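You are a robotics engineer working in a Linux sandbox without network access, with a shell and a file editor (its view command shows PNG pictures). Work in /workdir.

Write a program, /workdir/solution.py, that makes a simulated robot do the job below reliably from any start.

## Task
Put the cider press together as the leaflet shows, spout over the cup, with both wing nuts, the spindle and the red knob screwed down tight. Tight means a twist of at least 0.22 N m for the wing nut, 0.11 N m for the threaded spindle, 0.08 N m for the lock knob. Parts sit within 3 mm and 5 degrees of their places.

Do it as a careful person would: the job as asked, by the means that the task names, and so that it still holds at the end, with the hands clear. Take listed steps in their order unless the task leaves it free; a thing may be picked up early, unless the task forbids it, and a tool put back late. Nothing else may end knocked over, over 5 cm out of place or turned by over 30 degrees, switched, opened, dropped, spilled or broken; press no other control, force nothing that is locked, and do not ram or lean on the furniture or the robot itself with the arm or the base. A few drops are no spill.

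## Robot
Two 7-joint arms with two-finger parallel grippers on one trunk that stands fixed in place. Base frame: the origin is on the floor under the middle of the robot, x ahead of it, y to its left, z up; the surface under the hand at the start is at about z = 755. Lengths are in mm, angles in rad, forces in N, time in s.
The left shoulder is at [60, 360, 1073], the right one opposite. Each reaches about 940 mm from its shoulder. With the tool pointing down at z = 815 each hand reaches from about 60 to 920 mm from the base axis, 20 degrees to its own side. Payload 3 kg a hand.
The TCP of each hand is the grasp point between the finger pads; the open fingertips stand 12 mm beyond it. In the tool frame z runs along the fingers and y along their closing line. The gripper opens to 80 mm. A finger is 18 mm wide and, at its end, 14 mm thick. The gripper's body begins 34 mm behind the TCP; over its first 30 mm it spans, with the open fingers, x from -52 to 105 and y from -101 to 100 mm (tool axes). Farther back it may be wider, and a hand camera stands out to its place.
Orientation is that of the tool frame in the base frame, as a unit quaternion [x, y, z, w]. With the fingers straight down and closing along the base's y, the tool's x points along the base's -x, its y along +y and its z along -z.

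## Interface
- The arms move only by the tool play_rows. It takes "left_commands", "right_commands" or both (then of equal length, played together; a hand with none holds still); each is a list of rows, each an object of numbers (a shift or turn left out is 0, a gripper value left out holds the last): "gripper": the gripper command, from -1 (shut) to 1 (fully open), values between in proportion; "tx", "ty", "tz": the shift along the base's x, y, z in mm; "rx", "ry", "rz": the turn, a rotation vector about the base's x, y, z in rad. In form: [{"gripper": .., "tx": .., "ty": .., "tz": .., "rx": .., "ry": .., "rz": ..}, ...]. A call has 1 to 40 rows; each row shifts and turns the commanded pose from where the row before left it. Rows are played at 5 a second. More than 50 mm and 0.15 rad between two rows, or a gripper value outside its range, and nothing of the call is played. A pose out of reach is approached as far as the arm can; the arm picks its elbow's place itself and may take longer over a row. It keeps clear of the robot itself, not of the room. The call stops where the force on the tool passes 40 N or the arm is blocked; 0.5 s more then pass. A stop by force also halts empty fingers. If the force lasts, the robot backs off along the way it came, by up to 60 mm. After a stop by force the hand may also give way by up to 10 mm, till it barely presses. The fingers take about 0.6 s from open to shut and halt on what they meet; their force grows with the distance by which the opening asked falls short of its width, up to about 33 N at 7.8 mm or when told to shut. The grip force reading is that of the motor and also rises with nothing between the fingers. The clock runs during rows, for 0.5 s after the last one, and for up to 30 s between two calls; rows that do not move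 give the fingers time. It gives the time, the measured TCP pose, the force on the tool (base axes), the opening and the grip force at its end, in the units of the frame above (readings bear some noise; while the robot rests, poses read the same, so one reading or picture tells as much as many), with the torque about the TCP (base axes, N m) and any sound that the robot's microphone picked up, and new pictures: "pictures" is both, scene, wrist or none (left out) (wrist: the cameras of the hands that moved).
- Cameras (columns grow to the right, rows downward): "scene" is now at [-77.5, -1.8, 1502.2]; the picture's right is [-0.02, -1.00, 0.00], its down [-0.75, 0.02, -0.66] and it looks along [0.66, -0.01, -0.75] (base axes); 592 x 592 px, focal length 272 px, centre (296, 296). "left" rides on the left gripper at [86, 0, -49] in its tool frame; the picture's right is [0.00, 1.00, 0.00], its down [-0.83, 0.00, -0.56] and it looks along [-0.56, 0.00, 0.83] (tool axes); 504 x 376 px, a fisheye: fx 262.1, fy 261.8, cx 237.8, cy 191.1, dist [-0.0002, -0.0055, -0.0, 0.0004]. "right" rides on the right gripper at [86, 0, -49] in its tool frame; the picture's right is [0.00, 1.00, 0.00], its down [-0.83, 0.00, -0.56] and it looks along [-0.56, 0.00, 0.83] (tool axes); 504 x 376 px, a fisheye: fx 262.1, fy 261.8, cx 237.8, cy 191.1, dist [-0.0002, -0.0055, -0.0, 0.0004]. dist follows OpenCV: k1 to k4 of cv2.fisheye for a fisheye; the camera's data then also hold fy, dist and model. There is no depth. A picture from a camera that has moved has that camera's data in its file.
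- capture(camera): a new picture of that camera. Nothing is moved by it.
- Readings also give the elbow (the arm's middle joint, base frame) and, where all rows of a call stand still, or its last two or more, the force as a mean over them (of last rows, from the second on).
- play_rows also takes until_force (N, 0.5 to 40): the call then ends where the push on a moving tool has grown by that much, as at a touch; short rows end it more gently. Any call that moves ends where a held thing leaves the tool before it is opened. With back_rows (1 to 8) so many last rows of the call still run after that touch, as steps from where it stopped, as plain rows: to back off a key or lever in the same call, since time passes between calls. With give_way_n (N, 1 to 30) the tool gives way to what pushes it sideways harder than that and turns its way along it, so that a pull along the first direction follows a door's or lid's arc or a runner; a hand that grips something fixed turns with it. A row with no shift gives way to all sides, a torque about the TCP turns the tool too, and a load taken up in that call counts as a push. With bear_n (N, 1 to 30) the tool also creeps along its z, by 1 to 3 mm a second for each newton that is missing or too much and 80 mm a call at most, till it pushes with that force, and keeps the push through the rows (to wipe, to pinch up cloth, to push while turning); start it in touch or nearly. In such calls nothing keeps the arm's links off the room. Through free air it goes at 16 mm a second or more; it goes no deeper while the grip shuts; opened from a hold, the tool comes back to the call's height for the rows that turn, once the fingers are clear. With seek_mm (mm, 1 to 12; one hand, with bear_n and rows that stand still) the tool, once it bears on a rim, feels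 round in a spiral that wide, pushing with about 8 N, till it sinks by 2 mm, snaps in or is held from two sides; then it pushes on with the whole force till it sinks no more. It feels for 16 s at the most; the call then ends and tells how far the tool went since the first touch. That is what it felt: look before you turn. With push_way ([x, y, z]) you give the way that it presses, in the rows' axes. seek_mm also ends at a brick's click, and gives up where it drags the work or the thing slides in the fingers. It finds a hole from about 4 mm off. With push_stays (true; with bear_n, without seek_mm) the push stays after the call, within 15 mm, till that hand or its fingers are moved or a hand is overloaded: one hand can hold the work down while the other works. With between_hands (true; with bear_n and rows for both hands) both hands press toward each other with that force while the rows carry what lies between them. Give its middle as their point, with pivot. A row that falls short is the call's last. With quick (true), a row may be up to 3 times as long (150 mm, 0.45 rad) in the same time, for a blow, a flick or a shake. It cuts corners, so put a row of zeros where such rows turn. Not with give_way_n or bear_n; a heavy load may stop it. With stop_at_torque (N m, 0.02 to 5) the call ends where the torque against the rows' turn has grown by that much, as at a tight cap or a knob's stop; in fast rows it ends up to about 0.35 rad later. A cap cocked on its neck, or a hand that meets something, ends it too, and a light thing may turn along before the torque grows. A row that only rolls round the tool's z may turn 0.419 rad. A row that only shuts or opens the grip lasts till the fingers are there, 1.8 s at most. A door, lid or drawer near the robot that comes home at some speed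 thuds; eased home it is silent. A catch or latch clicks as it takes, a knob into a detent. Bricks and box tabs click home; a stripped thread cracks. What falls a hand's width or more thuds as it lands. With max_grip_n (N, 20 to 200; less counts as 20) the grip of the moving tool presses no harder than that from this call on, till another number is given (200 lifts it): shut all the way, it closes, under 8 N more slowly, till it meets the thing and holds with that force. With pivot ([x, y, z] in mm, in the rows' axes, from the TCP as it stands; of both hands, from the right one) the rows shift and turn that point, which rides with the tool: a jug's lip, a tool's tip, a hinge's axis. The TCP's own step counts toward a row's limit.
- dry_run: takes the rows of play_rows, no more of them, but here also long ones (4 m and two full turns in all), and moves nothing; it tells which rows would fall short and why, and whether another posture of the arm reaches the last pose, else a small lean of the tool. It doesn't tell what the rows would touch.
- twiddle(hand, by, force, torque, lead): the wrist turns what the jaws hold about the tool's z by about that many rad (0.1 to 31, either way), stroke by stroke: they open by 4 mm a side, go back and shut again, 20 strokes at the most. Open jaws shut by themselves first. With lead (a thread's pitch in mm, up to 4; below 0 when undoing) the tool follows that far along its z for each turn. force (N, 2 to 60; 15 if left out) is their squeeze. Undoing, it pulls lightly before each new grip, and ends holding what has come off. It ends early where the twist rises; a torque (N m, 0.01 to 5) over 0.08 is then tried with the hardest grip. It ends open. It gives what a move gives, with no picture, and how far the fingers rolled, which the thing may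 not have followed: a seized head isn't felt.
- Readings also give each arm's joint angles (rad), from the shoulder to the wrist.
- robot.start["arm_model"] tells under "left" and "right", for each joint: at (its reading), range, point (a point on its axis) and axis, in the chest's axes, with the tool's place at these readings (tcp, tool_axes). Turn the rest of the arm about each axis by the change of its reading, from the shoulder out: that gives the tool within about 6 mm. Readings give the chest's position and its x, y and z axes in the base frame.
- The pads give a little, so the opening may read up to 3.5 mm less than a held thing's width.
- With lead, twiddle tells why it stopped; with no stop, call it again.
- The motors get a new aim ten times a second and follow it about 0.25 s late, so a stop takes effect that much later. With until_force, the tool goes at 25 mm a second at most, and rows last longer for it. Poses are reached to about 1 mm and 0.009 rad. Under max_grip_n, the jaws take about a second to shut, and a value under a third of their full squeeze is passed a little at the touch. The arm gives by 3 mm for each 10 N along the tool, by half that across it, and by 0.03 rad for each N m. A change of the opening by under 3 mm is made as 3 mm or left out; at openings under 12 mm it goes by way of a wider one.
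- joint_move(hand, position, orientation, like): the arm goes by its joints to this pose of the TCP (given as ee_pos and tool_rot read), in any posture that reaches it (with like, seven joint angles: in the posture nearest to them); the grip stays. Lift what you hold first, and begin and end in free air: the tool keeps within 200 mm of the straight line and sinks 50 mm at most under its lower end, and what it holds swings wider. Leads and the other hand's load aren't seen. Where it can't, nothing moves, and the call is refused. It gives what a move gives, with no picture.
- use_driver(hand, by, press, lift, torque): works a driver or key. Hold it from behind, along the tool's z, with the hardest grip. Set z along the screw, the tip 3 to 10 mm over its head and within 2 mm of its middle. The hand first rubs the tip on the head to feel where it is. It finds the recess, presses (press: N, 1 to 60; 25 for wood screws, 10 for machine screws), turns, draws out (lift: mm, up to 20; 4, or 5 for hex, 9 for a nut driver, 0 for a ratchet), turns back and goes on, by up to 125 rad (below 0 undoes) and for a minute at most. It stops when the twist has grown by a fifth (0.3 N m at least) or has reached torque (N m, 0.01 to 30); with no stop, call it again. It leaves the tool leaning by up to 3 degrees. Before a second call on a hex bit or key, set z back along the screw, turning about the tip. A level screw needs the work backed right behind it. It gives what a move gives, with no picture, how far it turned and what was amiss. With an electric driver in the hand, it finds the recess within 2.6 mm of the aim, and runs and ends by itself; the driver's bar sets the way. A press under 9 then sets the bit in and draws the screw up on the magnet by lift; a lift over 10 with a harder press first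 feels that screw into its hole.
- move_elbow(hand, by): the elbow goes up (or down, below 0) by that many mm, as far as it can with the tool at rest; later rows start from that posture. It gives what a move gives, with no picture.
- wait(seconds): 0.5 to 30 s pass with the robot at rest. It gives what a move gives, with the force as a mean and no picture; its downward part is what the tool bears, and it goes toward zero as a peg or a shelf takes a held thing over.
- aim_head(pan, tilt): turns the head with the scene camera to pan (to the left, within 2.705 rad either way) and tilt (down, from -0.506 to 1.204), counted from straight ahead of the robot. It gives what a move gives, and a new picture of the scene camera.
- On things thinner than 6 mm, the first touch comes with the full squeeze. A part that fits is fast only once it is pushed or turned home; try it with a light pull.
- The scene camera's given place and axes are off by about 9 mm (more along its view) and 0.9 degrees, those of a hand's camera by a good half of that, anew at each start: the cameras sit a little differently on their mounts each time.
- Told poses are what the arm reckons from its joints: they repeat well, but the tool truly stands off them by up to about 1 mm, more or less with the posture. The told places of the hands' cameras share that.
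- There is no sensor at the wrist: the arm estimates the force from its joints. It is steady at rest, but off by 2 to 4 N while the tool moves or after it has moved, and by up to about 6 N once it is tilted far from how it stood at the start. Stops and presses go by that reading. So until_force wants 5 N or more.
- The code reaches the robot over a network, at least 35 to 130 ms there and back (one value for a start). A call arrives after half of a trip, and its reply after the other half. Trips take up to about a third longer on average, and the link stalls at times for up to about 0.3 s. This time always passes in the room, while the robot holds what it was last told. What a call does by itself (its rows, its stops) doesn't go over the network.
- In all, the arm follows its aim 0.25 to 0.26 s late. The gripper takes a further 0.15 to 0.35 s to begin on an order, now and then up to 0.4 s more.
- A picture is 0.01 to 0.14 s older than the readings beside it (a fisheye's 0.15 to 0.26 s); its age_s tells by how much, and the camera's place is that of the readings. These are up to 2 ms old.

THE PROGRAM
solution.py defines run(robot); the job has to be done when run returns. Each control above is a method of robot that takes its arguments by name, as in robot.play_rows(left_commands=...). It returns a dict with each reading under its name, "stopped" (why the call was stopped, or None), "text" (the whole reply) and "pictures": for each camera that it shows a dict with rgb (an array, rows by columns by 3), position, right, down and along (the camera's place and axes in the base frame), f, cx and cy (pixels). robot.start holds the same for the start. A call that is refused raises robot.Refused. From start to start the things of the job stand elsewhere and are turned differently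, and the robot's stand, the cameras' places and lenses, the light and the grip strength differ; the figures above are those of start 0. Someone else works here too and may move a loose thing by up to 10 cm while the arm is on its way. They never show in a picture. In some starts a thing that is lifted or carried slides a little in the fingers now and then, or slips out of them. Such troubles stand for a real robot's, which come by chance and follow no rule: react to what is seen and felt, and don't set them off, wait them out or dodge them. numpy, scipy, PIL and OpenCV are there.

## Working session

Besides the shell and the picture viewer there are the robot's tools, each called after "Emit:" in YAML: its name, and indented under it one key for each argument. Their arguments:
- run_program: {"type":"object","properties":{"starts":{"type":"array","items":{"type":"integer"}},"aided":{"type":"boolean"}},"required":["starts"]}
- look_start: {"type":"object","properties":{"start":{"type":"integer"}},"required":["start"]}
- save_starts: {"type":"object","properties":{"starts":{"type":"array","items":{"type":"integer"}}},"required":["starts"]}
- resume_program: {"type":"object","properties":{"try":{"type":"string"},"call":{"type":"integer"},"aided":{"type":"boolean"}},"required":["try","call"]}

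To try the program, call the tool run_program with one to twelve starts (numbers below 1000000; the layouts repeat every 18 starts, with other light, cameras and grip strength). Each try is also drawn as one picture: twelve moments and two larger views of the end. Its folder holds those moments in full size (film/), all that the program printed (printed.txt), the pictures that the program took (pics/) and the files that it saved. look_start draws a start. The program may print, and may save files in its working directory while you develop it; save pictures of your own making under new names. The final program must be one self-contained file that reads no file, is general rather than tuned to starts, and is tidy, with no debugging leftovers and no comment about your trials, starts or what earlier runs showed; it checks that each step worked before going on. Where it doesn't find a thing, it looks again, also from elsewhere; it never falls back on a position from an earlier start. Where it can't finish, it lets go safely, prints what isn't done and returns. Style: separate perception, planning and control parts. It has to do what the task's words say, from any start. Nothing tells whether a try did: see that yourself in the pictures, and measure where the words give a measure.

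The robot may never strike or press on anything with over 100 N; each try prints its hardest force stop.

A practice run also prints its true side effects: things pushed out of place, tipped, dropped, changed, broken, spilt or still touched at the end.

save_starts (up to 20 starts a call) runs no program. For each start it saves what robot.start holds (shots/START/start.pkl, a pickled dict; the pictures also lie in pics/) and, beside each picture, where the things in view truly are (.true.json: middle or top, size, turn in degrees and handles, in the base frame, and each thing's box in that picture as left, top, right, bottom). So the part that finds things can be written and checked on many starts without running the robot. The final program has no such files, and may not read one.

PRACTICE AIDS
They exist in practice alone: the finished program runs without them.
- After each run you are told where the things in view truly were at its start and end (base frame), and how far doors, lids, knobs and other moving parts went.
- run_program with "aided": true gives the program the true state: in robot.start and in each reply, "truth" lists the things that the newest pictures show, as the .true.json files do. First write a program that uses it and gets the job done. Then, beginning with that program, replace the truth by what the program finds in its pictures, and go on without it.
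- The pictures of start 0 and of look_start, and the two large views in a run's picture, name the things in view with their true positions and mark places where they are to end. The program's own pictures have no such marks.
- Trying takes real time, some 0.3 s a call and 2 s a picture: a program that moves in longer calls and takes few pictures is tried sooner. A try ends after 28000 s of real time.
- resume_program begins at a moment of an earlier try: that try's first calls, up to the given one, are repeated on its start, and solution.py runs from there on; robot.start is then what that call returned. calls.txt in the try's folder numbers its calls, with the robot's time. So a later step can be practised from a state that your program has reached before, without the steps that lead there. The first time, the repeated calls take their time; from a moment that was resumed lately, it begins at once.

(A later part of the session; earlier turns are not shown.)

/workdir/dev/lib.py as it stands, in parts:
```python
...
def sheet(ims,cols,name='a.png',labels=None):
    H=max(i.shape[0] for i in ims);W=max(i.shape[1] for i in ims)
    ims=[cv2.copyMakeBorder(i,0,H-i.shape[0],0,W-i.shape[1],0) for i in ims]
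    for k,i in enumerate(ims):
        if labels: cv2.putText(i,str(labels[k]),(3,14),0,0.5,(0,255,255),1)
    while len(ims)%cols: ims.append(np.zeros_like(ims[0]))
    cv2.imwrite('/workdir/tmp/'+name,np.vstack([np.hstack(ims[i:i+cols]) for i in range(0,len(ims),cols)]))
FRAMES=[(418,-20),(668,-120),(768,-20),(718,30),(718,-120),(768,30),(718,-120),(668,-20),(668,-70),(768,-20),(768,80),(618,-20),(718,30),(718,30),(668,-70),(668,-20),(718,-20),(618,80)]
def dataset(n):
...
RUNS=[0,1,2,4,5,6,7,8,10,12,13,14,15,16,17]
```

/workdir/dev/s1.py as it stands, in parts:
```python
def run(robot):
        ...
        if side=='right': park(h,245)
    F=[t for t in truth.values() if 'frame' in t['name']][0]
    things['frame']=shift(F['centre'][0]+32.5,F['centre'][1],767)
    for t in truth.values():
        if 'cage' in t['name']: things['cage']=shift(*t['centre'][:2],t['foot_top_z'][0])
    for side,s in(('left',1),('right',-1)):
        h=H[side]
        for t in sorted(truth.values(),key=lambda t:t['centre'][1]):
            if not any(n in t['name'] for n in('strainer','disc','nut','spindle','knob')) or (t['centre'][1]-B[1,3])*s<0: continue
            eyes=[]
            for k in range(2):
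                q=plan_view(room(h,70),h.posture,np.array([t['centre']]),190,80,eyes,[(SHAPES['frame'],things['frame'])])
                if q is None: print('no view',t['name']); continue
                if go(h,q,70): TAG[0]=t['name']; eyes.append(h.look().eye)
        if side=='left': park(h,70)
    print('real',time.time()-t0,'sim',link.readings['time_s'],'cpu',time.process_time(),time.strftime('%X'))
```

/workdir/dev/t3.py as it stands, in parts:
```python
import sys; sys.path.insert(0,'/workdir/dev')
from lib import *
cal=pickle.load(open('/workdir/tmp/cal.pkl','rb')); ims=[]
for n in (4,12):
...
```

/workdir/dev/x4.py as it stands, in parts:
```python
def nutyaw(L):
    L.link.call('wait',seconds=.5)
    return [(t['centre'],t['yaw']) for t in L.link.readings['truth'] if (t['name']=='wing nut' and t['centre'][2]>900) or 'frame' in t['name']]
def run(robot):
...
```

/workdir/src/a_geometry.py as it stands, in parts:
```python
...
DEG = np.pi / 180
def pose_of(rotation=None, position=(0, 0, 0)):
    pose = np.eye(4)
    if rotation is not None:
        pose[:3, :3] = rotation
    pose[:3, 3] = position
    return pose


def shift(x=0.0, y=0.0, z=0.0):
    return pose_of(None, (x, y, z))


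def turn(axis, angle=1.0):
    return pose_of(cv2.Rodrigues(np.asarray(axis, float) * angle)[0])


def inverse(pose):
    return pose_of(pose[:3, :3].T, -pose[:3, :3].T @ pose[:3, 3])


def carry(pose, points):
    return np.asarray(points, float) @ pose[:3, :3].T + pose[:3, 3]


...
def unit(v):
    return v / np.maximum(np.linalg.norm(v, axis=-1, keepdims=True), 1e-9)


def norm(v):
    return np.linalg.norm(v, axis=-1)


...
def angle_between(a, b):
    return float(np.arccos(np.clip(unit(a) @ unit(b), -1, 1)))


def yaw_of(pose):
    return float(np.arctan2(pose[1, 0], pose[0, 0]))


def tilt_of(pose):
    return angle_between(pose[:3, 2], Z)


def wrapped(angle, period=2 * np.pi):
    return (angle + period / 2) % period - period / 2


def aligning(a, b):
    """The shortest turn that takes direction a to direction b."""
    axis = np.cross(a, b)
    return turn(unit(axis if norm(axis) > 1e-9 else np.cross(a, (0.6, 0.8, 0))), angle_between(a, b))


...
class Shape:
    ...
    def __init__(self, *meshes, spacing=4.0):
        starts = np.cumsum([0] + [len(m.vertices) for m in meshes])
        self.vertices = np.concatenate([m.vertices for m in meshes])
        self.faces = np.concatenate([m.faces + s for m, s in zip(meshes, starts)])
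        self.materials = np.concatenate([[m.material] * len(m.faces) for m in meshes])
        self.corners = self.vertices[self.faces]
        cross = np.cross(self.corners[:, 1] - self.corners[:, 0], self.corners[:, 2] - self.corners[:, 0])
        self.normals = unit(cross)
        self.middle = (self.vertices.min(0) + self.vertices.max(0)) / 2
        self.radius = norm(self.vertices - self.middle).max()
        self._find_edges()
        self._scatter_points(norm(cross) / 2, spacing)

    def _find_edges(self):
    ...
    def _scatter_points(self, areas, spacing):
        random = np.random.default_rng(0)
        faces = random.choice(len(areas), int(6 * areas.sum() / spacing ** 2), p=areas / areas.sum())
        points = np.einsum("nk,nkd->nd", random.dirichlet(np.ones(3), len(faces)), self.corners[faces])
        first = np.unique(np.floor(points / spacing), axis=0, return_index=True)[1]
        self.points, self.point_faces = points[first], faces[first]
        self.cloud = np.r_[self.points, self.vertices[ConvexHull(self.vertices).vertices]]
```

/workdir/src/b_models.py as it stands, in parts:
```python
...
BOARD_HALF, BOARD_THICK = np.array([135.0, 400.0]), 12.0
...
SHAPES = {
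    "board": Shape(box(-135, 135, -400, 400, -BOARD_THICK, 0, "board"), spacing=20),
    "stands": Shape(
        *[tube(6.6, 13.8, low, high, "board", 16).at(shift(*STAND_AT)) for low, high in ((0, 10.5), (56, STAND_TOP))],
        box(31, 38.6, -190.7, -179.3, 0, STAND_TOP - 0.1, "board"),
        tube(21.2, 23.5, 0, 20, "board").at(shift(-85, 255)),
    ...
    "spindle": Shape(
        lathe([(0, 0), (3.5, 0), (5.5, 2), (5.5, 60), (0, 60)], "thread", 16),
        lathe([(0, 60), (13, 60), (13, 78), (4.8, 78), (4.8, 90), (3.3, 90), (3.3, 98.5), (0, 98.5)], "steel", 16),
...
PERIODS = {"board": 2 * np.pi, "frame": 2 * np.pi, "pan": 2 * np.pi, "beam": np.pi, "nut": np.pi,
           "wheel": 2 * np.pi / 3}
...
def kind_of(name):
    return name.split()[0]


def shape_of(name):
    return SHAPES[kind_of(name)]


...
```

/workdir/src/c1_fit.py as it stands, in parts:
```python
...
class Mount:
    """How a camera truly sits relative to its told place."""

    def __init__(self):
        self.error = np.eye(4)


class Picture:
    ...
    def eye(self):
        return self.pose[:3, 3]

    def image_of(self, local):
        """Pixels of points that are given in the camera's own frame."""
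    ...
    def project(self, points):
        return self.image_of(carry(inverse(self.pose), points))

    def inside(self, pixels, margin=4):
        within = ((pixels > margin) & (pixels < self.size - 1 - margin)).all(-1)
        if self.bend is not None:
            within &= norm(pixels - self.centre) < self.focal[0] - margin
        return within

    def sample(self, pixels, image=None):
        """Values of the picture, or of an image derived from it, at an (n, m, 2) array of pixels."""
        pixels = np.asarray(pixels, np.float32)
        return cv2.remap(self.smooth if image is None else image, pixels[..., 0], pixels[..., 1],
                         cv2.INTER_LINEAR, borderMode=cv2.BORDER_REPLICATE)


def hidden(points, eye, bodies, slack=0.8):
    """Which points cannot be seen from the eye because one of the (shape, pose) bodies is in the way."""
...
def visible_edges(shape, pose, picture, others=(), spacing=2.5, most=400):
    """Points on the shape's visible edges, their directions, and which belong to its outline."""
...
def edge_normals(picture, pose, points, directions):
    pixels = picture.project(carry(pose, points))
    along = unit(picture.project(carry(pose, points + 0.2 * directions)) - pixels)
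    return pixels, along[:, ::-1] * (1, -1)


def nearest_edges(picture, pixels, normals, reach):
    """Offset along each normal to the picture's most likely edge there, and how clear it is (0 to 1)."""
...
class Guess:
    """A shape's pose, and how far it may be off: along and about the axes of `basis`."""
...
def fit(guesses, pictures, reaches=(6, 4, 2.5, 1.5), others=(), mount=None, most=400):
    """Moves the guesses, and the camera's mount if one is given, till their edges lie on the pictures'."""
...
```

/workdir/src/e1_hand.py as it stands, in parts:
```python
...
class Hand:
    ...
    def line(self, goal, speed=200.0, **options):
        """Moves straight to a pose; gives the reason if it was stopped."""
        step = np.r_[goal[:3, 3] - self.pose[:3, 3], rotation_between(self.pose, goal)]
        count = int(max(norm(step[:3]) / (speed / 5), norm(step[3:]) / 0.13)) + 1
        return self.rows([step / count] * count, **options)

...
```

```bash
cd /workdir; cat > dev/t4.py <<'E'
import sys; sys.path.insert(0,'/workdir/dev')
from lib import *
cal=pickle.load(open('/workdir/tmp/cal.pkl','rb'))
KIND={'cup strainer':'strainer','enamel juice cup':'cup','spouted pan':'pan','slatted cage':'cage','pressing disc':'disc','cross beam':'beam','hand wheel':'wheel','wing nut':'nut','threaded spindle':'spindle','lock knob':'knob'}
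def edge_score(sh,T,pics):
    s=0;n=0
    for p in pics:
        pts,d,o=visible_edges(sh,T,p)
        if len(pts)<4: continue
        uv,nn=edge_normals(p,T,pts,d); off,c=nearest_edges(p,uv,nn,1.5); s+=(c*np.exp(-.5*(off/.8)**2)).sum(); n+=len(pts)
    return s/max(n,1)
out={}
for n in RUNS:
    M,P,tr=dataset(n)
    for side in M: M[side].error=cal[n,side][0]
    things={'board':cal[n,'left'][1],'frame':cal[n,'left'][2]}
    for t in tr:
        k=KIND.get(t['name'])
        if not k: continue
        sh=SHAPES[k]; c=np.array(t['centre']); side='left' if c[1]>FRAMES[n][1] else 'right'
        pics=[p for p in P if p.side==side and p.inside(p.project(c),30) and (p.tag=='survey' if sh.radius>60 or k in('cup','cage','wheel') else p.tag==t['name'] and norm(p.project(c)-p.centre)<60)]
        if not pics: continue
        tilt=t['tilt']*DEG; hyps=[]
        if tilt<.03: hyps=[turn(Z,(t['yaw']+90)*DEG+a) for a in ((0,) if k not in('nut','wheel') else (0,np.pi/2,np.pi/3))]
        else: hyps=[turn(Z,a)@turn(Y,tilt)@turn(Z,np.pi/2+r) for a in np.arange(12)*30*DEG for r in ((0,) if k!='nut' else (-.3,.3))]
        best=[]
        for h in hyps:
            g=Guess(sh,shift(*c)@h@shift(*-sh.middle),(1.5,1.5,1,.15,.15,.2) if tilt>.03 else (2,2,1,.01,.01,.1)); fit([g],pics,(7,3) if len(hyps)>3 else (4,2,1.5),most=100); best.append((edge_score(sh,g.pose,pics),g))
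        s,g=max(best,key=lambda b:b[0]); fit([g],pics,(3,2,1.5))
        name=k if k!='nut' else ('nut 2' if 'nut 1' in things else 'nut 1'); things[name]=g.pose
        if s<.45 or norm(carry(g.pose,sh.middle)-c)>2.5 or abs(tilt_of(g.pose)-tilt)>.1: print(n,name,'%.2f'%s,carry(g.pose,sh.middle)-c,round(tilt_of(g.pose)/DEG),t['tilt'])
    out[n]=things
pickle.dump(out,open('/workdir/tmp/poses.pkl','wb'))
E
time python3 dev/t4.py
```

```text
0 nut 1 0.71 [0.22 1.35 2.12] 90 90
1 spindle 0.31 [-1.27  2.17  0.08] 79 83
2 nut 1 0.45 [ 0.2  -0.44  0.79] 95 90
2 spindle 0.47 [ 0.28 -0.82  2.65] 1 0
4 spindle 0.35 [ 2.5  -0.48 -0.09] 83 83
5 spindle 0.21 [-0.53 -0.39  0.97] 99 94
6 cup 0.53 [-2.06  0.42  2.96] 1 0
6 beam 0.67 [ 1.27  2.18 -2.37] 0 0
6 wheel 0.50 [ 1.44  1.58 -1.81] 0 0
8 pan 0.56 [-1.76 -0.43 -1.81] 1 0
8 beam 0.72 [ 0.11  2.53 -1.86] 0 0
8 wheel 0.54 [ 0.12  2.29 -1.51] 0 0
8 nut 1 0.54 [-0.36  1.57  2.19] 91 90
8 nut 2 0.63 [0.43 2.06 1.98] 90 90
8 spindle 0.50 [-0.19  2.77  1.47] 83 83
12 nut 2 0.58 [ 0.27 -0.29  2.76] 85 90
12 spindle 0.36 [-0.8  -1.01  1.26] 82 83
13 spindle 0.35 [-0.65  0.51 -1.43] 85 83
15 spindle 0.24 [-2.03 -0.92  0.11] 89 89
16 spindle 0.37 [-0.66 -0.62  1.13] 95 96
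17 nut 1 0.68 [ 1.28 -0.71  2.44] 89 90
real	0m26.673s
user	0m28.863s
sys	0m0.164s
```

```bash
cd /workdir; cat >> dev/lib.py <<'E'
def loaded(n):
    cal=pickle.load(open('/workdir/tmp/cal.pkl','rb')); M,P,tr=dataset(n)
    for side in M: M[side].error=cal[n,side][0]
    return M,P,tr,pickle.load(open('/workdir/tmp/poses.pkl','rb'))[n]
E
cat > dev/t5.py <<'E'
import sys; sys.path.insert(0,'/workdir/dev')
from lib import *
from collections import defaultdict
S=defaultdict(list); rng=np.random.default_rng(0)
for n in RUNS:
    M,P,tr,T=loaded(n); bodies=[(shape_of(k),v) for k,v in T.items() if k!='board']+[(SHAPES['stands'],T['board'])]
    ref={}
    for p in P:
        b=SHAPES['board']; pts=carry(T['board'],b.points[b.normals[b.point_faces,2]>.9]); uv=p.project(pts); ok=p.inside(uv); ok[ok]=~hidden(pts[ok],p.eye,bodies+p.blockers)
        p.ref=np.median(p.sample(uv[ok][None],p.tints)[0],0); ref.setdefault(p.side,[]).append(p.ref)
    print(n,*[f"{np.mean(r[:4],0)} sd{np.std(r,0)}" for r in ref.values()])
    for p in P:
        r=np.mean(ref[p.side][:4],0)
        for k,pose in T.items():
            sh=shape_of(k); c=carry(pose,sh.middle)
            if k!='board' and (norm(c-p.eye)>(330 if sh.radius<55 else 480)): continue
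            i=rng.permutation(len(sh.points))[:500]; pts=carry(pose,sh.points[i]); nr=sh.normals[sh.point_faces[i]]@pose[:3,:3].T
            uv=p.project(pts); ok=p.inside(uv)&((nr*unit(p.eye-pts)).sum(1)>rng.uniform(.3,1,len(i))); 
            if not ok.any(): continue
            ok[ok]=~hidden(pts[ok]+.2*nr[ok],p.eye,bodies+p.blockers)
            if not ok.any(): continue
            v=p.sample(uv[ok][None],p.tints)[0]-r
            for m in set(sh.materials): S[kind_of(k)+':'+m].append(v[sh.materials[sh.point_faces[i]][ok]==m])
        pts=carry(T['board'],np.c_[rng.uniform(-190,200,500),rng.uniform(-480,480,500),np.full(500,-12)]); loc=carry(inverse(T['board']),pts); uv=p.project(pts); ok=p.inside(uv)&((abs(loc[:,0])>160)|(abs(loc[:,1])>430))
        if ok.any():
            ok[ok]=~hidden(pts[ok],p.eye,bodies+p.blockers)
            if ok.any(): S['table'].append(p.sample(uv[ok][None],p.tints)[0]-r)
S={k:np.concatenate(v) for k,v in S.items()}; pickle.dump(S,open('/workdir/tmp/colours.pkl','wb'))
ims=[]
for k,v in S.items():
    a=np.histogram2d(v[:,2],v[:,0],(120,150),((-2,1.2),(-.3,1.6)))[0][::-1]; b=np.histogram2d(v[:,1],v[:,0],(120,150),((-1.1,.5),(-.3,1.6)))[0][::-1]
    im=np.vstack([np.sqrt(a/a.max()),np.sqrt(b/b.max())])*255; im=cv2.applyColorMap(im.astype(np.uint8),cv2.COLORMAP_INFERNO); im[:,24]=90; im[45]=90; im[120]=255; im[157]=90; im[:,-1]=255
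    ims.append(cv2.resize(im,None,fx=1.3,fy=1.3))
sheet(ims,7,labels=list(S))
E
python3 dev/t5.py
```

```text
0 [-0.08 -0.11  4.44] sd[0.01 0.01 0.12] [-0.08 -0.11  4.53] sd[0.   0.01 0.07]
1 [-0.07 -0.16  4.46] sd[0.   0.01 0.07] [-0.06 -0.14  4.73] sd[0.01 0.   0.12]
2 [-0.06 -0.14  4.78] sd[0.   0.01 0.08] [-0.05 -0.15  4.97] sd[0.   0.01 0.16]
4 [-0.08 -0.13  4.73] sd[0.   0.01 0.12] [-0.08 -0.13  4.75] sd[0.   0.01 0.12]
5 [-0.09 -0.15  4.83] sd[0.   0.01 0.1 ] [-0.07 -0.17  4.79] sd[0.   0.01 0.06]
6 [-0.1  -0.08  4.8 ] sd[0.   0.01 0.08] [-0.11 -0.1   4.68] sd[0.01 0.01 0.09]
7 [-0.1  -0.16  4.51] sd[0.   0.   0.06] [-0.04 -0.17  4.72] sd[0.   0.01 0.09]
8 [-0.14 -0.08  4.48] sd[0.   0.   0.08] [-0.11 -0.12  4.67] sd[0.   0.   0.09]
10 [-0.05 -0.15  4.78] sd[0.   0.   0.09] [-0.05 -0.15  4.69] sd[0.   0.01 0.1 ]
12 [-0.12 -0.12  4.63] sd[0.   0.01 0.08] [-0.06 -0.17  4.6 ] sd[0.01 0.01 0.13]
13 [-0.07 -0.16  4.61] sd[0.   0.01 0.09] [-0.19 -0.1   4.8 ] sd[0.   0.01 0.1 ]
14 [-0.1  -0.12  4.7 ] sd[0.01 0.01 0.12] [-0.07 -0.14  5.  ] sd[0.   0.01 0.11]
15 [-0.07 -0.08  4.63] sd[0.   0.01 0.11] [-0.08 -0.11  4.5 ] sd[0.01 0.01 0.06]
16 [-0.17 -0.11  4.65] sd[0.   0.   0.06] [-0.08 -0.15  4.66] sd[0.   0.   0.08]
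17 [-0.1  -0.15  4.61] sd[0.   0.01 0.08] [-0.1  -0.12  4.34] sd[0.   0.   0.06]
```

View /workdir/tmp/a.png

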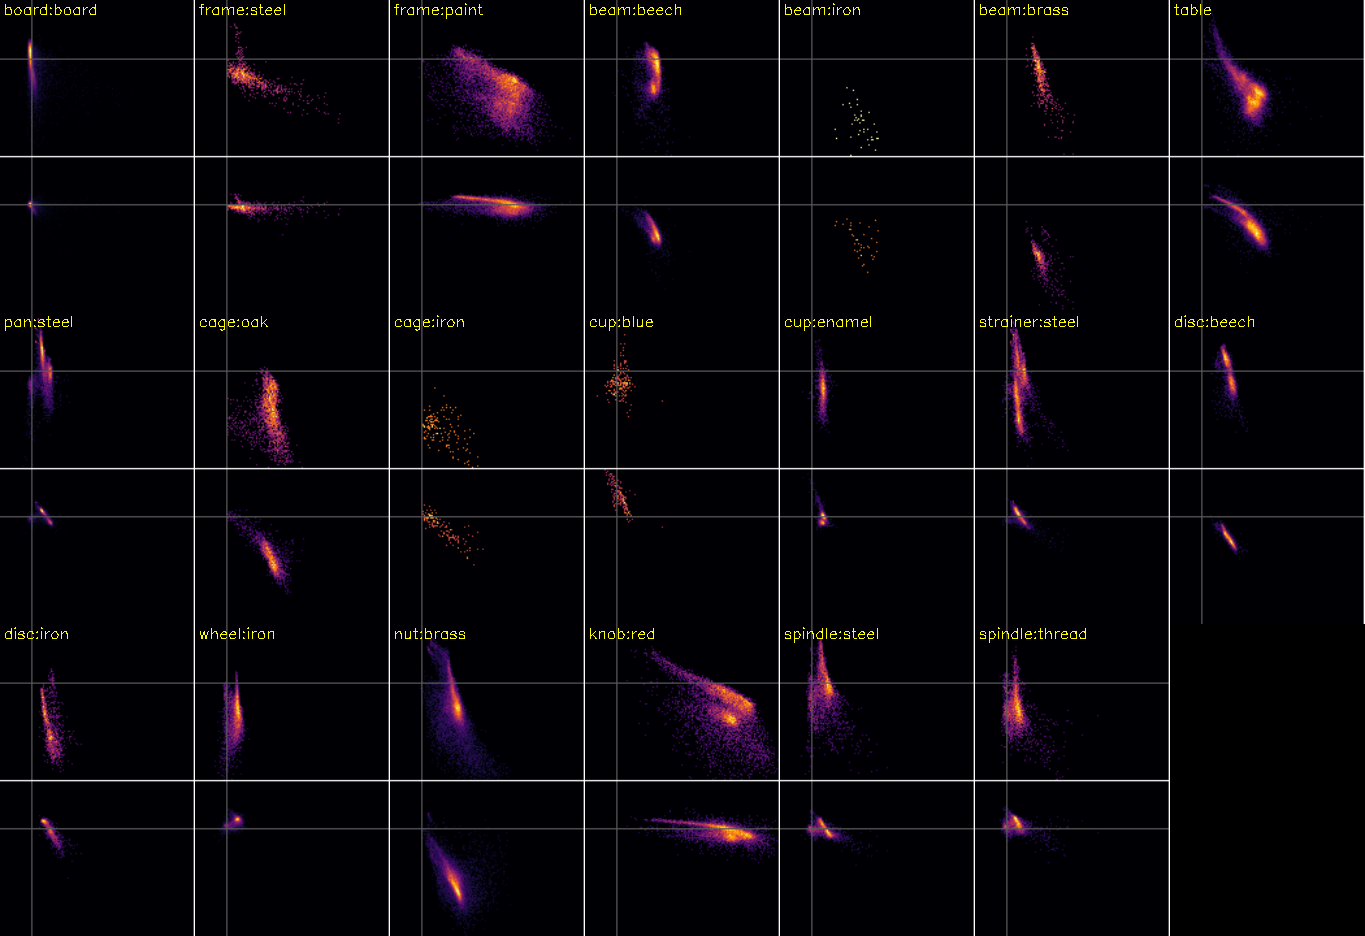

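```bash
cd /workdir; cat > dev/t6.py <<'E'
import pickle,numpy as np
S=pickle.load(open('/workdir/tmp/colours.pkl','rb')); rng=np.random.default_rng(0)
G={'board':(['board:board'],2),'table':(['table'],4),'paint':(['frame:paint'],2),'red':(['knob:red'],3),'steel':(['pan:steel','strainer:steel','spindle:steel','spindle:thread','frame:steel'],4),
'enamel':(['cup:enamel'],2),'blue':(['cup:blue'],1),'iron':(['wheel:iron','wheel:iron','disc:iron','cage:iron'],3),'oak':(['cage:oak'],2),'beech':(['beam:beech','disc:beech'],3),'brass':(['nut:brass','nut:brass','nut:brass','beam:brass'],3)}
for m,(ks,K) in G.items():
    x=np.concatenate([S[k][rng.integers(len(S[k]),size=3000 if k!='frame:steel' else 700)] for k in ks]).astype(float); best=None
    for tr in range(6):
        mu=x[rng.integers(len(x),size=K)]; sd=np.tile(x.std(0),(K,1)); w=np.ones(K)/K
        for it in range(60):
            L=w*np.exp(-.5*(((x[:,None]-mu)/sd)**2).sum(-1))/sd.prod(1)/15.75; tot=L.sum(1,keepdims=True)+.01; r=L/tot
            w=r.sum(0)/r.sum(); mu=r.T@x/r.sum(0)[:,None]; sd=np.sqrt(np.maximum(r.T@x**2/r.sum(0)[:,None]-mu**2,0)+np.array([.015,.015,.15])**2)
        ll=np.log(tot).mean()
        if best is None or ll>best[0]: best=(ll,w,mu,sd)
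    _,w,mu,sd=best; o=np.argsort(-w)
    rows=['(%.2f, %.2f, %.2f, %.1f, %.2f, %.2f, %.1f)'%(w[k],*mu[k],*sd[k]) for k in o]
    pad=' '*(len(m)+9)
    print(f'    "{m}": ['+(',\n'+pad).join(', '.join(rows[i:i+2]) for i in range(0,K,2)).replace('-0.00','0.00').replace('-0.0,','0.0,')+'],')
E
python3 dev/t6.py | tee tmp/tints.txt
```

```text
    "board": [(0.81, 0.00, 0.00, 0.0, 0.02, 0.02, 0.2), (0.19, 0.05, -0.04, -0.4, 0.04, 0.04, 0.3)],
    "table": [(0.36, 0.49, -0.22, -0.9, 0.04, 0.05, 0.3), (0.36, 0.56, -0.32, -0.8, 0.04, 0.05, 0.2),
              (0.20, 0.38, -0.08, -0.5, 0.05, 0.05, 0.2), (0.08, 0.23, 0.03, 0.0, 0.07, 0.04, 0.3)],
    "paint": [(0.71, 0.86, -0.03, -0.8, 0.12, 0.05, 0.3), (0.29, 0.56, 0.05, -0.3, 0.16, 0.03, 0.3)],
    "red": [(0.58, 1.16, -0.08, -0.8, 0.15, 0.04, 0.4), (0.33, 1.04, 0.01, -0.3, 0.11, 0.03, 0.2),
            (0.09, 0.68, 0.06, 0.1, 0.17, 0.03, 0.3)],
    "steel": [(0.41, 0.10, 0.06, 0.0, 0.03, 0.04, 0.5), (0.31, 0.09, 0.01, -0.6, 0.07, 0.04, 0.4),
              (0.24, 0.18, -0.04, -0.2, 0.03, 0.03, 0.3), (0.04, 0.30, -0.06, -0.8, 0.12, 0.06, 0.4)],
    "enamel": [(0.95, 0.12, -0.02, -0.4, 0.02, 0.04, 0.3), (0.05, 0.07, 0.17, -0.2, 0.03, 0.06, 0.4)],
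    "blue": [(1.00, 0.04, 0.20, -0.2, 0.06, 0.12, 0.3)],
    "iron": [(0.43, 0.11, 0.09, -0.6, 0.03, 0.03, 0.3), (0.41, 0.11, 0.00, -1.0, 0.08, 0.05, 0.4),
             (0.16, 0.31, -0.19, -1.3, 0.09, 0.08, 0.4)],
    "oak": [(0.60, 0.48, -0.49, -0.9, 0.04, 0.07, 0.4), (0.40, 0.39, -0.32, -0.7, 0.05, 0.07, 0.4)],
    "beech": [(0.41, 0.32, -0.24, -0.2, 0.04, 0.04, 0.3), (0.33, 0.39, -0.33, -0.3, 0.03, 0.04, 0.3),
              (0.26, 0.24, -0.16, 0.2, 0.03, 0.04, 0.2)],
    "brass": [(0.56, 0.35, -0.60, -0.5, 0.03, 0.08, 0.3), (0.33, 0.28, -0.45, -0.2, 0.05, 0.08, 0.4),
              (0.11, 0.44, -0.68, -1.2, 0.10, 0.17, 0.4)],
```

```bash
cd /workdir; cat > src/c0_colour.py <<E


# ======================================================================================
# Perception: colours
# ======================================================================================

# Tints are (log red/green, log blue/green, log brightness), less those of the board in the same camera.
# Each material is a mixture of Gaussians: (share, three means, three spreads).
TINTS = {
$(cat tmp/tints.txt)
}
TINT_AXES = (np.arange(-0.4, 1.7, 0.015), np.arange(-1.2, 0.6, 0.015), np.arange(-2.4, 1.3, 0.15))


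def tint_table(mixture):
    table = 0
    for share, *numbers in mixture:
        red, blue, light = (np.exp(-0.5 * ((axis - mean) / spread) ** 2) / (2.5 * spread)
                            for axis, mean, spread in zip(TINT_AXES, numbers[:3], numbers[3:]))
        table = table + share * red[:, None, None] * blue[:, None] * light
    return table.astype(np.float32).ravel()


LIKELIHOODS = {material: tint_table(mixture) for material, mixture in TINTS.items()}
LIKELIHOODS["backdrop"] = 0.3 * (LIKELIHOODS["board"] + LIKELIHOODS["table"]) + 0.02 * sum(LIKELIHOODS.values()) + 0.03


def tint_cells(tints):
    """Where each tint is found in the tables of likelihoods."""
    index = [np.rint((tints[..., k] - axis[0]) / (axis[1] - axis[0])).astype(int) for k, axis in enumerate(TINT_AXES)]
    return np.ravel_multi_index(index, [len(axis) for axis in TINT_AXES], mode="clip")
E
cat > src/c3_search.py <<'E'


# ======================================================================================
# Perception: searching for a part by its colours and its outline
# ======================================================================================

class View:
    """A picture as evidence for one shape, given the other (shape, pose) bodies that are known."""

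    def __init__(self, picture, shape, others):
        self.picture, self.shape, self.others = picture, shape, list(others)
        cells = tint_cells(picture.tints - picture.mount.white)
        rivals = LIKELIHOODS["backdrop"][cells]
        covered = np.zeros(cells.shape, bool)
        for material, mask in self._masks(self.others).items():
            if material in TINTS:
                rivals[mask] += LIKELIHOODS[material][cells[mask]]
            covered |= mask
        free = picture.inside(np.indices(cells.shape)[::-1].transpose(1, 2, 0), 1)
        for mask in self._masks(picture.blockers).values():
            free &= ~mask
        floor = np.where(covered, -0.4, -1.6)
        self.odds = [(np.clip(np.log(LIKELIHOODS[material][cells] / rivals + 1e-3), floor, 2.0) * free)
                     .astype(np.float32) for material in shape.palette]

    def _masks(self, bodies):
        masks = {}
        for shape, pose in bodies:
            for material, points in shape.pieces:
                local = carry(inverse(self.picture.pose) @ pose, points)
                local = local[local[:, 2] > 0.2 * norm(local)]
                if len(local) > 2:
                    mask = masks.setdefault(material, np.zeros(self.picture.size[::-1], np.uint8))
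                    cv2.fillConvexPoly(mask, cv2.convexHull(np.rint(self.picture.image_of(local)).astype(np.int32)), 1)
        return {material: mask > 0 for material, mask in masks.items()}

    def colour_scores(self, rotations, middles, cell):
        """Log odds, in mm^2 of silhouette, for the shape's middle at each place (rows) in each attitude (columns)."""
        shape, picture = self.shape, self.picture
        anchor = middles.mean(0)
        chosen = np.random.default_rng(0).permutation(len(shape.points))[:int(3 * shape.area / cell ** 2)]
        points = (shape.points[chosen] - shape.middle) @ rotations.transpose(0, 2, 1) + anchor
        local = carry(inverse(picture.pose), points)
        pitch = cell * picture.focal[0] / norm(anchor - picture.eye)
        spots = np.rint((picture.image_of(local) - picture.project(anchor)) / pitch).astype(int)
        half = min(abs(spots).max(), 30)
        spots = np.clip(spots, -half, half) + half
        far_first = np.argsort(-norm(local), axis=1)
        spots = np.take_along_axis(spots[..., 1] * (2 * half + 1) + spots[..., 0], far_first, 1)
        templates = np.full((len(rotations), (2 * half + 1) ** 2), -1)
        np.put_along_axis(templates, spots, shape.point_colours[chosen][far_first], 1)
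        grid = (np.indices((2 * half + 1,) * 2)[::-1].reshape(2, -1).T - half) * pitch
        pixels = picture.project(middles)[:, None] + grid
        scores = 0
        for k, odds in enumerate(self.odds):
            patches = picture.sample(pixels, cv2.GaussianBlur(odds, (0, 0), 0.35 * pitch))
            scores = scores + patches @ (templates == k).T.astype(np.float32)
        return scores * cell ** 2

    def agreement(self, pose):
        """Mean colour odds of the visible surface, mean match of the visible edges, and the two amounts seen."""
        shape, picture = self.shape, self.picture
        chosen = np.random.default_rng(0).permutation(len(shape.points))[:900]
        points = carry(pose, shape.points[chosen])
        normals = shape.normals[shape.point_faces[chosen]] @ pose[:3, :3].T
        facing = (normals * unit(picture.eye - points)).sum(1)
        keep = np.flatnonzero((facing > 0) & picture.inside(picture.project(points)))
        bodies = [(shape, pose), *picture.blockers, *self.others]
        keep = keep[~hidden(points[keep] + 0.15 * normals[keep], picture.eye, bodies)]
        edge_points, directions, outline = visible_edges(shape, pose, picture, self.others)
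        if len(keep) < 5 or len(edge_points) < 5:
            return np.zeros(4)
        odds = picture.sample(picture.project(points[keep])[None], np.dstack(self.odds)).reshape(len(keep), -1)
        colour = np.average(odds[np.arange(len(keep)), shape.point_colours[chosen[keep]]], weights=facing[keep])
        offset, clear = nearest_edges(picture, *edge_normals(picture, pose, edge_points, directions), 2.0)
        weights = np.where(outline, 1.0, 0.5)
        edges = np.average(clear * np.exp(-0.5 * (offset / 0.9) ** 2), weights=weights)
        spacing = 2.5 * norm(carry(pose, shape.middle) - picture.eye) / picture.focal[0]
        return np.array([colour, edges, facing[keep].sum() / len(chosen) * 4, weights.sum() * spacing / shape.radius / 9])


@dataclass
class Match:
    """A fitted pose with the evidence for it."""
    pose: np.ndarray
    colour: float
    edges: float
    seen: float
    score: float

    @property
    def sound(self):
        return self.seen > 0.25 and self.edges > 0.3 and self.colour > 0.2


def match_of(views, pose):
    colour, edges, area, length = np.array([view.agreement(pose) for view in views]).T
    return Match(pose, colour @ area / max(area.sum(), 1e-6), edges @ length / max(length.sum(), 1e-6), area.max(),
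                 (colour @ area + 3 * (edges - 0.25) @ length) / len(views))


def attitudes(kind, most_tilt):
    """Rotations that cover the attitudes of a part up to a tilt, leaving out those that look the same."""
    step = np.clip(9 / SHAPES[kind].radius, 0.1 if most_tilt < 1 else 0.2, 0.36)
    period = PERIODS.get(kind, 0)
    spins = np.linspace(0, period, int(period / step) + 1, endpoint=False)
    angles = [(azimuth, tilt, spin - azimuth) for tilt in np.linspace(0, most_tilt, round(most_tilt / step) + 1)
              for azimuth in np.linspace(0, 2 * np.pi, int(2 * np.pi * np.sin(tilt) / step) + 1, endpoint=False)
              for spin in spins]
    return Rotation.from_euler("ZYZ", angles).as_matrix()


def difference(kind, a, b):
    """How far apart two poses of a part are: the middles in mm, and the attitudes in rad."""
    middle = SHAPES[kind].middle
    angle = angle_between(a[:3, 2], b[:3, 2])
    if kind in PERIODS:
        angle = max(angle, abs(wrapped(yaw_of(inverse(a) @ aligning(b[:3, 2], a[:3, 2]) @ b), PERIODS[kind])))
    return norm(carry(a, middle) - carry(b, middle)), angle


def best_poses(kind, scores, rotations, middles, count):
    """The best few poses of a table of scores that differ in attitude."""
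    rows, poses = scores.argmax(0), []
    tops = scores.max(0)
    for k in np.argsort(-tops)[:200]:
        pose = pose_of(rotations[k], middles[rows[k]]) @ shift(*-SHAPES[kind].middle)
        if len(poses) == count or (poses and tops[k] < 0.6 * tops.max()):
            break
        if all(difference(kind, pose, other)[1] > 0.55 for other in poses):
            poses.append(pose)
    return poses


def cell_of(shape):
    return float(np.clip(shape.radius / 11, 2.5, 9))


def likely_places(views, board, near, span, count):
    """Places where the views agree on a patch of the shape's colours, best first."""
    shape = views[0].shape
    size = np.sqrt(shape.area) / 4
    offsets = np.arange(-span[0], span[0] + 1, 6), np.arange(-span[1], span[1] + 1, 6)
    heights = np.r_[0:60:12, 60:160:25] - 4.0
    grid = np.stack(np.meshgrid(heights, *offsets, indexing="ij")[::-1], -1)[..., [1, 0, 2]]
    grid = carry(board, grid + carry(inverse(board), near) * (1, 1, 0))
    volume = 0
    for view in views:
        pixels = view.picture.project(grid).reshape(-1, grid.shape[2], 2)
        volume = volume + view.picture.sample(pixels, np.max(view.odds, axis=0)).reshape(grid.shape[:3])
    volume = np.array([cv2.GaussianBlur(level, (0, 0), 0.6 * size / 6) for level in volume]) / len(views)
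    volume -= 0.004 * heights[:, None, None]
    places = []
    for _ in range(count):
        best = np.unravel_index(volume.argmax(), volume.shape)
        if volume[best] > -0.3:
            places.append(grid[best])
            volume[:, norm((grid[0] - grid[best])[..., :2]) < max(shape.radius, 30)] = -np.inf
    return places


def search_at(kind, views, place, table, most_tilt):
    """Rough poses of a part whose middle is near a place, and the best one's colour score."""
    shape = SHAPES[kind]
    cell = cell_of(shape)
    rotations = attitudes(kind, most_tilt)
    across = np.arange(-6, 7) * cell
    heights = np.unique(np.maximum(place[2] + np.arange(-3, 5) * 1.5 * cell, table + 4))
    middles = np.array([(place[0] + x, place[1] + y, z) for x in across for y in across for z in heights])
    scores = sum(view.colour_scores(rotations, middles, cell) for view in views) / len(views) / (shape.area / 4)
    lowest = middles[:, 2:] + (rotations[:, 2] @ (shape.hull - shape.middle).T).min(1) - table
    scores -= 0.05 * np.maximum(-lowest - cell, 0) + 0.003 * np.maximum(lowest - 25, 0)
    return best_poses(kind, scores, rotations, middles, 5), scores.max()


def refine(views, poses, spread, basis=None):
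    """The best match that a fit from one of the rough poses gives."""
    shape, pictures, others = views[0].shape, [view.picture for view in views], views[0].others
    wide = cell_of(shape) * 1.6 * max(p.focal[0] / norm(p.eye - carry(poses[0], shape.middle)) for p in pictures)
    matches = []
    for pose in poses:
        guess = Guess(shape, pose, spread, basis)
        fit([guess], pictures, np.geomspace(np.clip(wide, 4, 12), 2, 4), others, most=120)
        matches.append(match_of(views, guess.pose))
    return max(matches, key=lambda match: match.score)


def find_part(kind, pictures, others, board, near, span, most_tilt):
    """The best match for a part within (x, y) spans of a place, or None."""
    views = [View(picture, SHAPES[kind], others) for picture in pictures]
    found = []
    for place in likely_places(views, board, near, span, 4):
        seeing = [view for view in views if view.picture.inside(view.picture.project(place), 15)]
        seeing = sorted(seeing, key=lambda view: norm(view.picture.eye - place))[:4]
        if seeing:
            found.append((*search_at(kind, seeing, place, board[2, 3] - BOARD_THICK, most_tilt), seeing))
    top = max([score for _, score, _ in found], default=0)
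    spread = (6, 6, 6, 0.3, 0.3, 0.3) if most_tilt else (6, 6, 6, 0.02, 0.02, 0.3)
    matches = [refine(seeing, poses, spread) for poses, score, seeing in found if score > max(0.6 * top, 0)]
    return max((match for match in matches if match.sound), key=lambda match: match.score, default=None)
E
python3 - <<'E'
p='/workdir/src/a_geometry.py'; s=open(p).read()
s=s.replace('''        self._find_edges()
        self._scatter_points(norm(cross) / 2, spacing)
''','''        self.area = norm(cross).sum() / 2
        self.hull = self.vertices[ConvexHull(self.vertices).vertices]
        self._find_edges()
        self._scatter_points(norm(cross) / 2, spacing)
        self.palette, self.point_colours = np.unique(self.materials[self.point_faces], return_inverse=True)
        owners = np.searchsorted(starts, self.faces[self.point_faces, 0], side="right") - 1
        self.pieces = [(m.material, np.r_[m.vertices, self.points[owners == k][::3]]) for k, m in enumerate(meshes)]
''')
s=s.replace("self.cloud = np.r_[self.points, self.vertices[ConvexHull(self.vertices).vertices]]","self.cloud = np.r_[self.points, self.hull]")
open(p,'w').write(s)
p='/workdir/src/b_models.py'; s=open(p).read()
s=s.replace('"thread"','"steel"')
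open(p,'w').write(s)
p='/workdir/src/c1_fit.py'; s=open(p).read()
s=s.replace('''    """How a camera truly sits relative to its told place."""

    def __init__(self):
        self.error = np.eye(4)
''','''    """How a camera truly sits relative to its told place, and the tints in which it shows the board."""

    def __init__(self):
        self.error = np.eye(4)
        self.white = np.zeros(3, np.float32)
''')
s=s.replace('''        """Values of the picture, or of an image derived from it, at an (n, m, 2) array of pixels."""
        pixels = np.asarray(pixels, np.float32)
        return cv2.remap(self.smooth if image is None else image, pixels[..., 0], pixels[..., 1],
                         cv2.INTER_LINEAR, borderMode=cv2.BORDER_REPLICATE)
''','''        """Values of the picture, or of an image derived from it, at an (n, m, 2) array of pixels."""
        return cv2.remap(self.smooth if image is None else image, np.ascontiguousarray(pixels, np.float32), None,
                         cv2.INTER_LINEAR, borderMode=cv2.BORDER_REPLICATE)
''')
open(p,'w').write(s)
E
cat >> src/c2_board.py <<'E'


def board_tints(pictures, board):
    """The tints of the board's top in these pictures."""
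    x, y = BOARD_HALF - 15
    points = carry(board, [(u, v, 0) for u in np.linspace(-x, x, 12) for v in np.linspace(-y, y, 36)])
    samples = []
    for picture in pictures:
        pixels = picture.project(points)
        samples.append(picture.sample(pixels[None], picture.tints)[0][picture.inside(pixels)])
    samples = np.concatenate(samples)
    greenest = samples[samples[:, 0] < np.percentile(samples[:, 0], 20) + 0.04]
    return np.median(greenest, axis=0)
E
cat > dev/t7.py <<'E'
import sys; sys.path.insert(0,'/workdir/dev')
from lib import *
for n in map(int,sys.argv[1:]) if len(sys.argv)>1 else RUNS:
    M,P,tr,T=loaded(n); B=T['board']; t0=time.time(); S=[p for p in P if p.tag=='survey']
    for side in M: M[side].white=board_tints([p for p in S if p.side==side],B)
    known={'frame':T['frame'],'stands':B}; line=[]
    for name in ['pan','beam','cage','wheel','cup','disc','strainer','knob','spindle','nut 1','nut 2']:
        k=kind_of(name); t=time.time()
        m=find_part(k,S,[(shape_of(a),b) for a,b in known.items()],B,B[:3,3],(240,500),0 if k in('pan','beam','wheel') else np.pi)
        if m is None: line.append(f'{name} NONE'); continue
        known[name]=m.pose
        d=min((difference(k,m.pose,T[a]) for a in T if kind_of(a)==k),default=(-1,-1))
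        line.append(f"{k[:3]} {m.colour:.1f}/{m.edges:.2f}"+(f" !{d[0]:.0f}mm {d[1]/DEG:.0f}d" if d[0]>3.5 or d[1]>.14 else ''))
    print(n,'|'.join(line),'%.0fs'%(time.time()-t0),flush=True)
E
python3 dev/t7.py 0 1 2
```

```text
0 pan 1.9/0.67|beam NONE|cage NONE|wheel NONE|cup 1.3/0.57|disc NONE|strainer NONE|kno 1.5/0.66 !2mm 15d|spindle NONE|nut 1.8/0.68|nut 1.1/0.55 !2mm 8d 19s
1 pan 1.9/0.69|bea 1.7/0.64|cag 1.7/0.43 !16mm 1d|whe 1.7/0.58 !0mm 11d|cup 1.5/0.57 !4mm 4d|dis 1.9/0.66|str 1.8/0.79|kno 1.8/0.61 !1mm 8d|spi 1.7/0.46|nut 1.6/0.57|nut 1.2/0.55 18s
2 pan 1.9/0.60|bea 1.7/0.67|cag 1.7/0.41 !9mm 0d|whe 1.8/0.59 !0mm 12d|cup 1.5/0.60|dis 1.8/0.72|strainer NONE|kno 1.8/0.66|spindle NONE|nut 1.8/0.65|nut 0.9/0.56 18s
```

```bash
cd /workdir; cat > dev/t8.py <<'E'
import sys; sys.path.insert(0,'/workdir/dev')
from lib import *
n=int(sys.argv[1]); M,P,tr,T=loaded(n); B=T['board']; S=[p for p in P if p.tag=='survey']
for side in M: M[side].white=board_tints([p for p in S if p.side==side],B); print(M[side].white)
ims=[]
for name in sys.argv[2:]:
    k=kind_of(name); others=[(shape_of(a),b) for a,b in T.items() if a not in(name,'board')]
    views=[View(p,SHAPES[k],others) for p in S]
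    print(name,carry(T[name],SHAPES[k].middle),np.round(likely_places(views,B,B[:3,3],(240,500),4)).tolist(),match_of(views,T[name]).__dict__|{'pose':0})
    c=carry(T[name],SHAPES[k].middle)
    for v in sorted(views,key=lambda v:norm(v.picture.eye-c))[:3]:
        o=np.max(v.odds,0); ims.append(cv2.applyColorMap(np.uint8((o+2)*63),cv2.COLORMAP_TURBO)[::-1,::-1].copy())
    ims.append(v.picture.rgb[::-1,::-1,::-1].copy())
sheet([cv2.resize(i,None,fx=.75,fy=.75) for i in ims],4)
E
python3 dev/t8.py 0 beam cage strainer spindle
```

```text
[-0.08 -0.11  4.54]
[-0.09 -0.1   4.49]
beam [ 520.66 -289.23  788.58] [[176.0, -5.0, 821.0], [176.0, -149.0, 797.0], [176.0, 157.0, 797.0], [176.0, -275.0, 785.0]] {'pose': 0, 'colour': np.float64(1.7494963828629857), 'edges': np.float64(0.6848829135547255), 'seen': np.float64(1.3018818901774585), 'score': np.float64(2.1064899001732087)}
cage [490.33 344.01 804.41] [[176.0, 1.0, 821.0], [176.0, 151.0, 797.0], [176.0, 91.0, 821.0], [176.0, -149.0, 797.0]] {'pose': 0, 'colour': np.float64(1.3732162431569404), 'edges': np.float64(0.6526714175611266), 'seen': np.float64(0.7294613598527965), 'score': np.float64(2.1193729402048267)}
strainer [330.63 234.18 783.41] [[176.0, -5.0, 821.0], [176.0, -41.0, 797.0], [176.0, 115.0, 821.0], [176.0, 31.0, 821.0]] {'pose': 0, 'colour': np.float64(1.7693853674342135), 'edges': np.float64(0.6578609192271367), 'seen': np.float64(1.0916330894573663), 'score': np.float64(2.515723765263761)}Traceback (most recent call last):
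  File "/workdir/dev/t8.py", line 9, in <module>
    print(name,carry(T[name],SHAPES[k].middle),np.round(likely_places(views,B,B[:3,3],(240,500),4)).tolist(),match_of(views,T[name]).__dict__|{'pose':0})
                     ~^^^^^^
KeyError: 'spindle'
```

View /workdir/tmp/a.png

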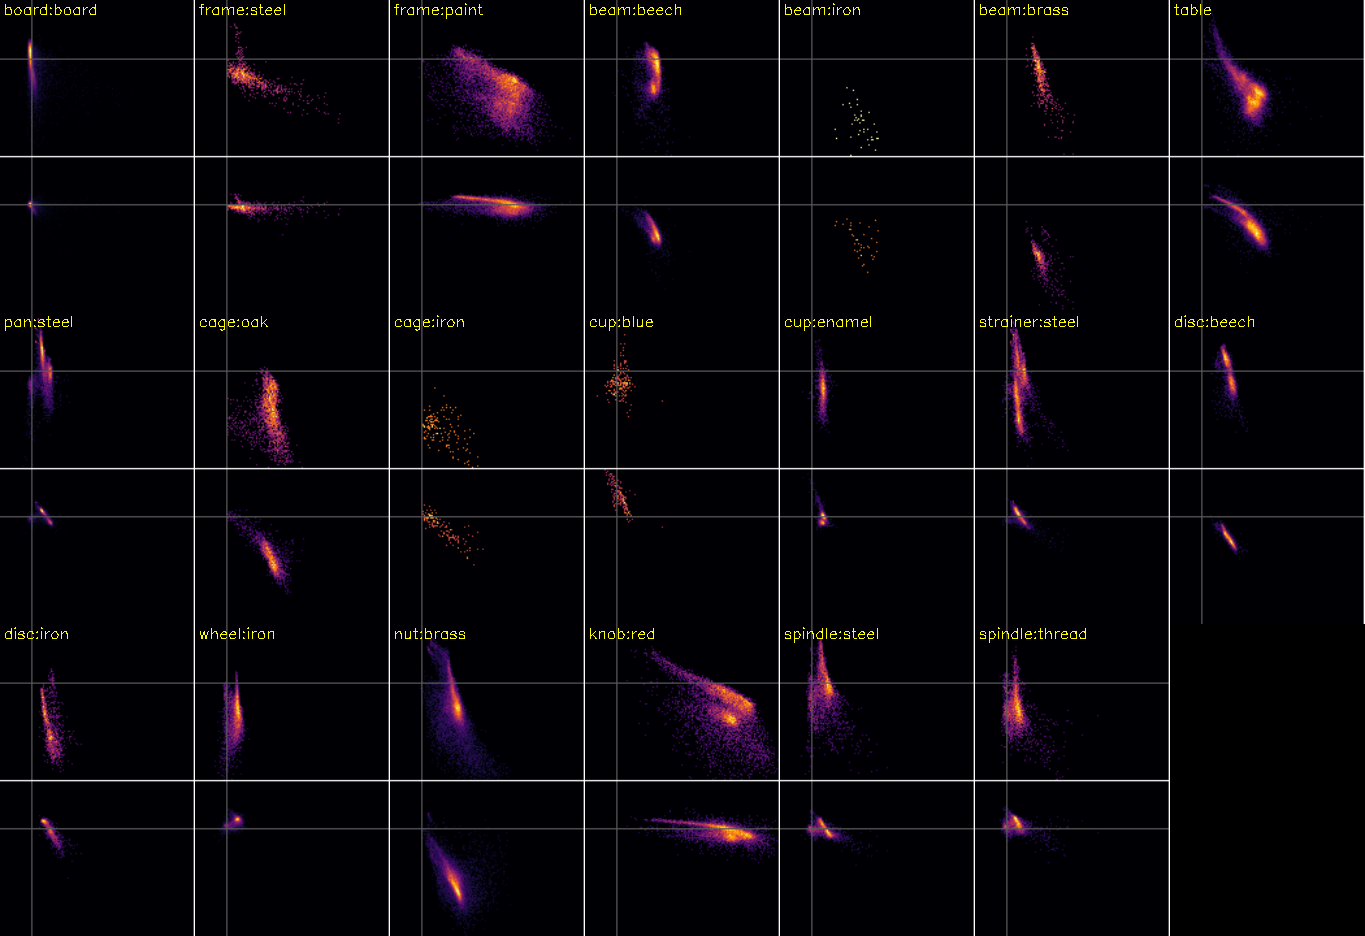

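```bash
cd /workdir; python3 - <<'E'
p='/workdir/src/c0_colour.py'; s=open(p).read()
s+='''

def backdrop_likelihood(cells):
    """How likely each pixel's tint is for the surroundings: the usual ones, and what the picture itself holds."""
    counts = np.bincount(cells.ravel(), minlength=len(LIKELIHOODS["backdrop"])).astype(np.float32)
    counts = cv2.GaussianBlur(counts.reshape([len(axis) for axis in TINT_AXES]), (0, 0), 1.0).ravel()
    cell_size = np.prod([axis[1] - axis[0] for axis in TINT_AXES])
    return LIKELIHOODS["backdrop"][cells] + counts[cells] * np.float32(0.4 / cell_size / cells.size)
'''
open(p,'w').write(s)
p='/workdir/src/c3_search.py'; s=open(p).read()
s=s.replace('rivals = LIKELIHOODS["backdrop"][cells]','rivals = backdrop_likelihood(cells)')
s=s.replace('''        volume = volume + view.picture.sample(pixels, np.max(view.odds, axis=0)).reshape(grid.shape[:3])
    volume = np.array([cv2.GaussianBlur(level, (0, 0), 0.6 * size / 6) for level in volume]) / len(views)
''','''        odds = np.log(np.tensordot(np.sqrt(shares), np.exp(view.odds), 1) / np.sqrt(shares).sum())
        volume = volume + view.picture.sample(pixels, odds).reshape(grid.shape[:3]) / len(views)
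    volume = np.array([cv2.GaussianBlur(level, (0, 0), size / 10) - 0.6 * cv2.GaussianBlur(level, (0, 0), size / 3)
                       for level in volume])
''')
s=s.replace('''    size = np.sqrt(shape.area) / 4
''','''    size = np.sqrt(shape.area) / 4
    shares = np.bincount(shape.point_colours) / len(shape.points)
''')
s=s.replace("if volume[best] > -0.3:","if volume[best] > 0:")
open(p,'w').write(s)
E
python3 dev/t8.py 0 beam cage strainer knob | cut -c1-200;  python3 dev/t7.py 0 1 2
```

```text
[-0.08 -0.11  4.54]
[-0.09 -0.1   4.49]
beam [ 520.66 -289.23  788.58] [[524.0, -239.0, 774.0], [524.0, -365.0, 762.0], [488.0, 361.0, 761.0], [482.0, 199.0, 761.0]] {'pose': 0, 'colour': np.float64(1.552115273383073), 'edges': np.float64(0
cage [490.33 344.01 804.41] [[500.0, 373.0, 761.0], [500.0, 433.0, 761.0], [494.0, 313.0, 797.0], [176.0, -233.0, 785.0]] {'pose': 0, 'colour': np.float64(1.290915134407959), 'edges': np.float64(0.652
strainer [330.63 234.18 783.41] [[332.0, 235.0, 785.0], [254.0, -329.0, 761.0], [326.0, 139.0, 773.0], [320.0, 265.0, 761.0]] {'pose': 0, 'colour': np.float64(1.0356622049043986), 'edges': np.float64(
knob [ 391.82 -190.98  782.32] [[392.0, -191.0, 785.0], [332.0, 145.0, 761.0], [488.0, -71.0, 762.0], [524.0, -191.0, 762.0]] {'pose': 0, 'colour': np.float64(0.811750453043612), 'edges': np.float64(0
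0 pan 0.5/0.67|bea 1.6/0.75|cag 1.4/0.67|whe 1.6/0.63 !0mm 12d|cup 1.0/0.57|dis 1.5/0.70|str 0.9/0.86|kno 1.3/0.67 !2mm 11d|spi 1.3/0.57|nut 1.8/0.68|nut 1.1/0.57 18s
1 pan 0.8/0.69|bea 1.6/0.64|cag 1.5/0.63|whe 1.6/0.58 !0mm 11d|cup 1.2/0.56|dis 1.6/0.66|str 1.0/0.79|kno 1.7/0.61 !1mm 8d|spi 1.1/0.50|nut 1.6/0.56|nut 1.1/0.55 16s
2 pan 0.9/0.60|bea 1.6/0.67|cag 1.5/0.59|whe 1.7/0.59 !0mm 12d|cup 1.2/0.64|dis 1.6/0.72|str 1.1/0.77 !15mm 157d|kno 1.8/0.62|spi 1.0/0.39 !604mm 54d|nut 1.8/0.65|nut 0.8/0.56 15s
```

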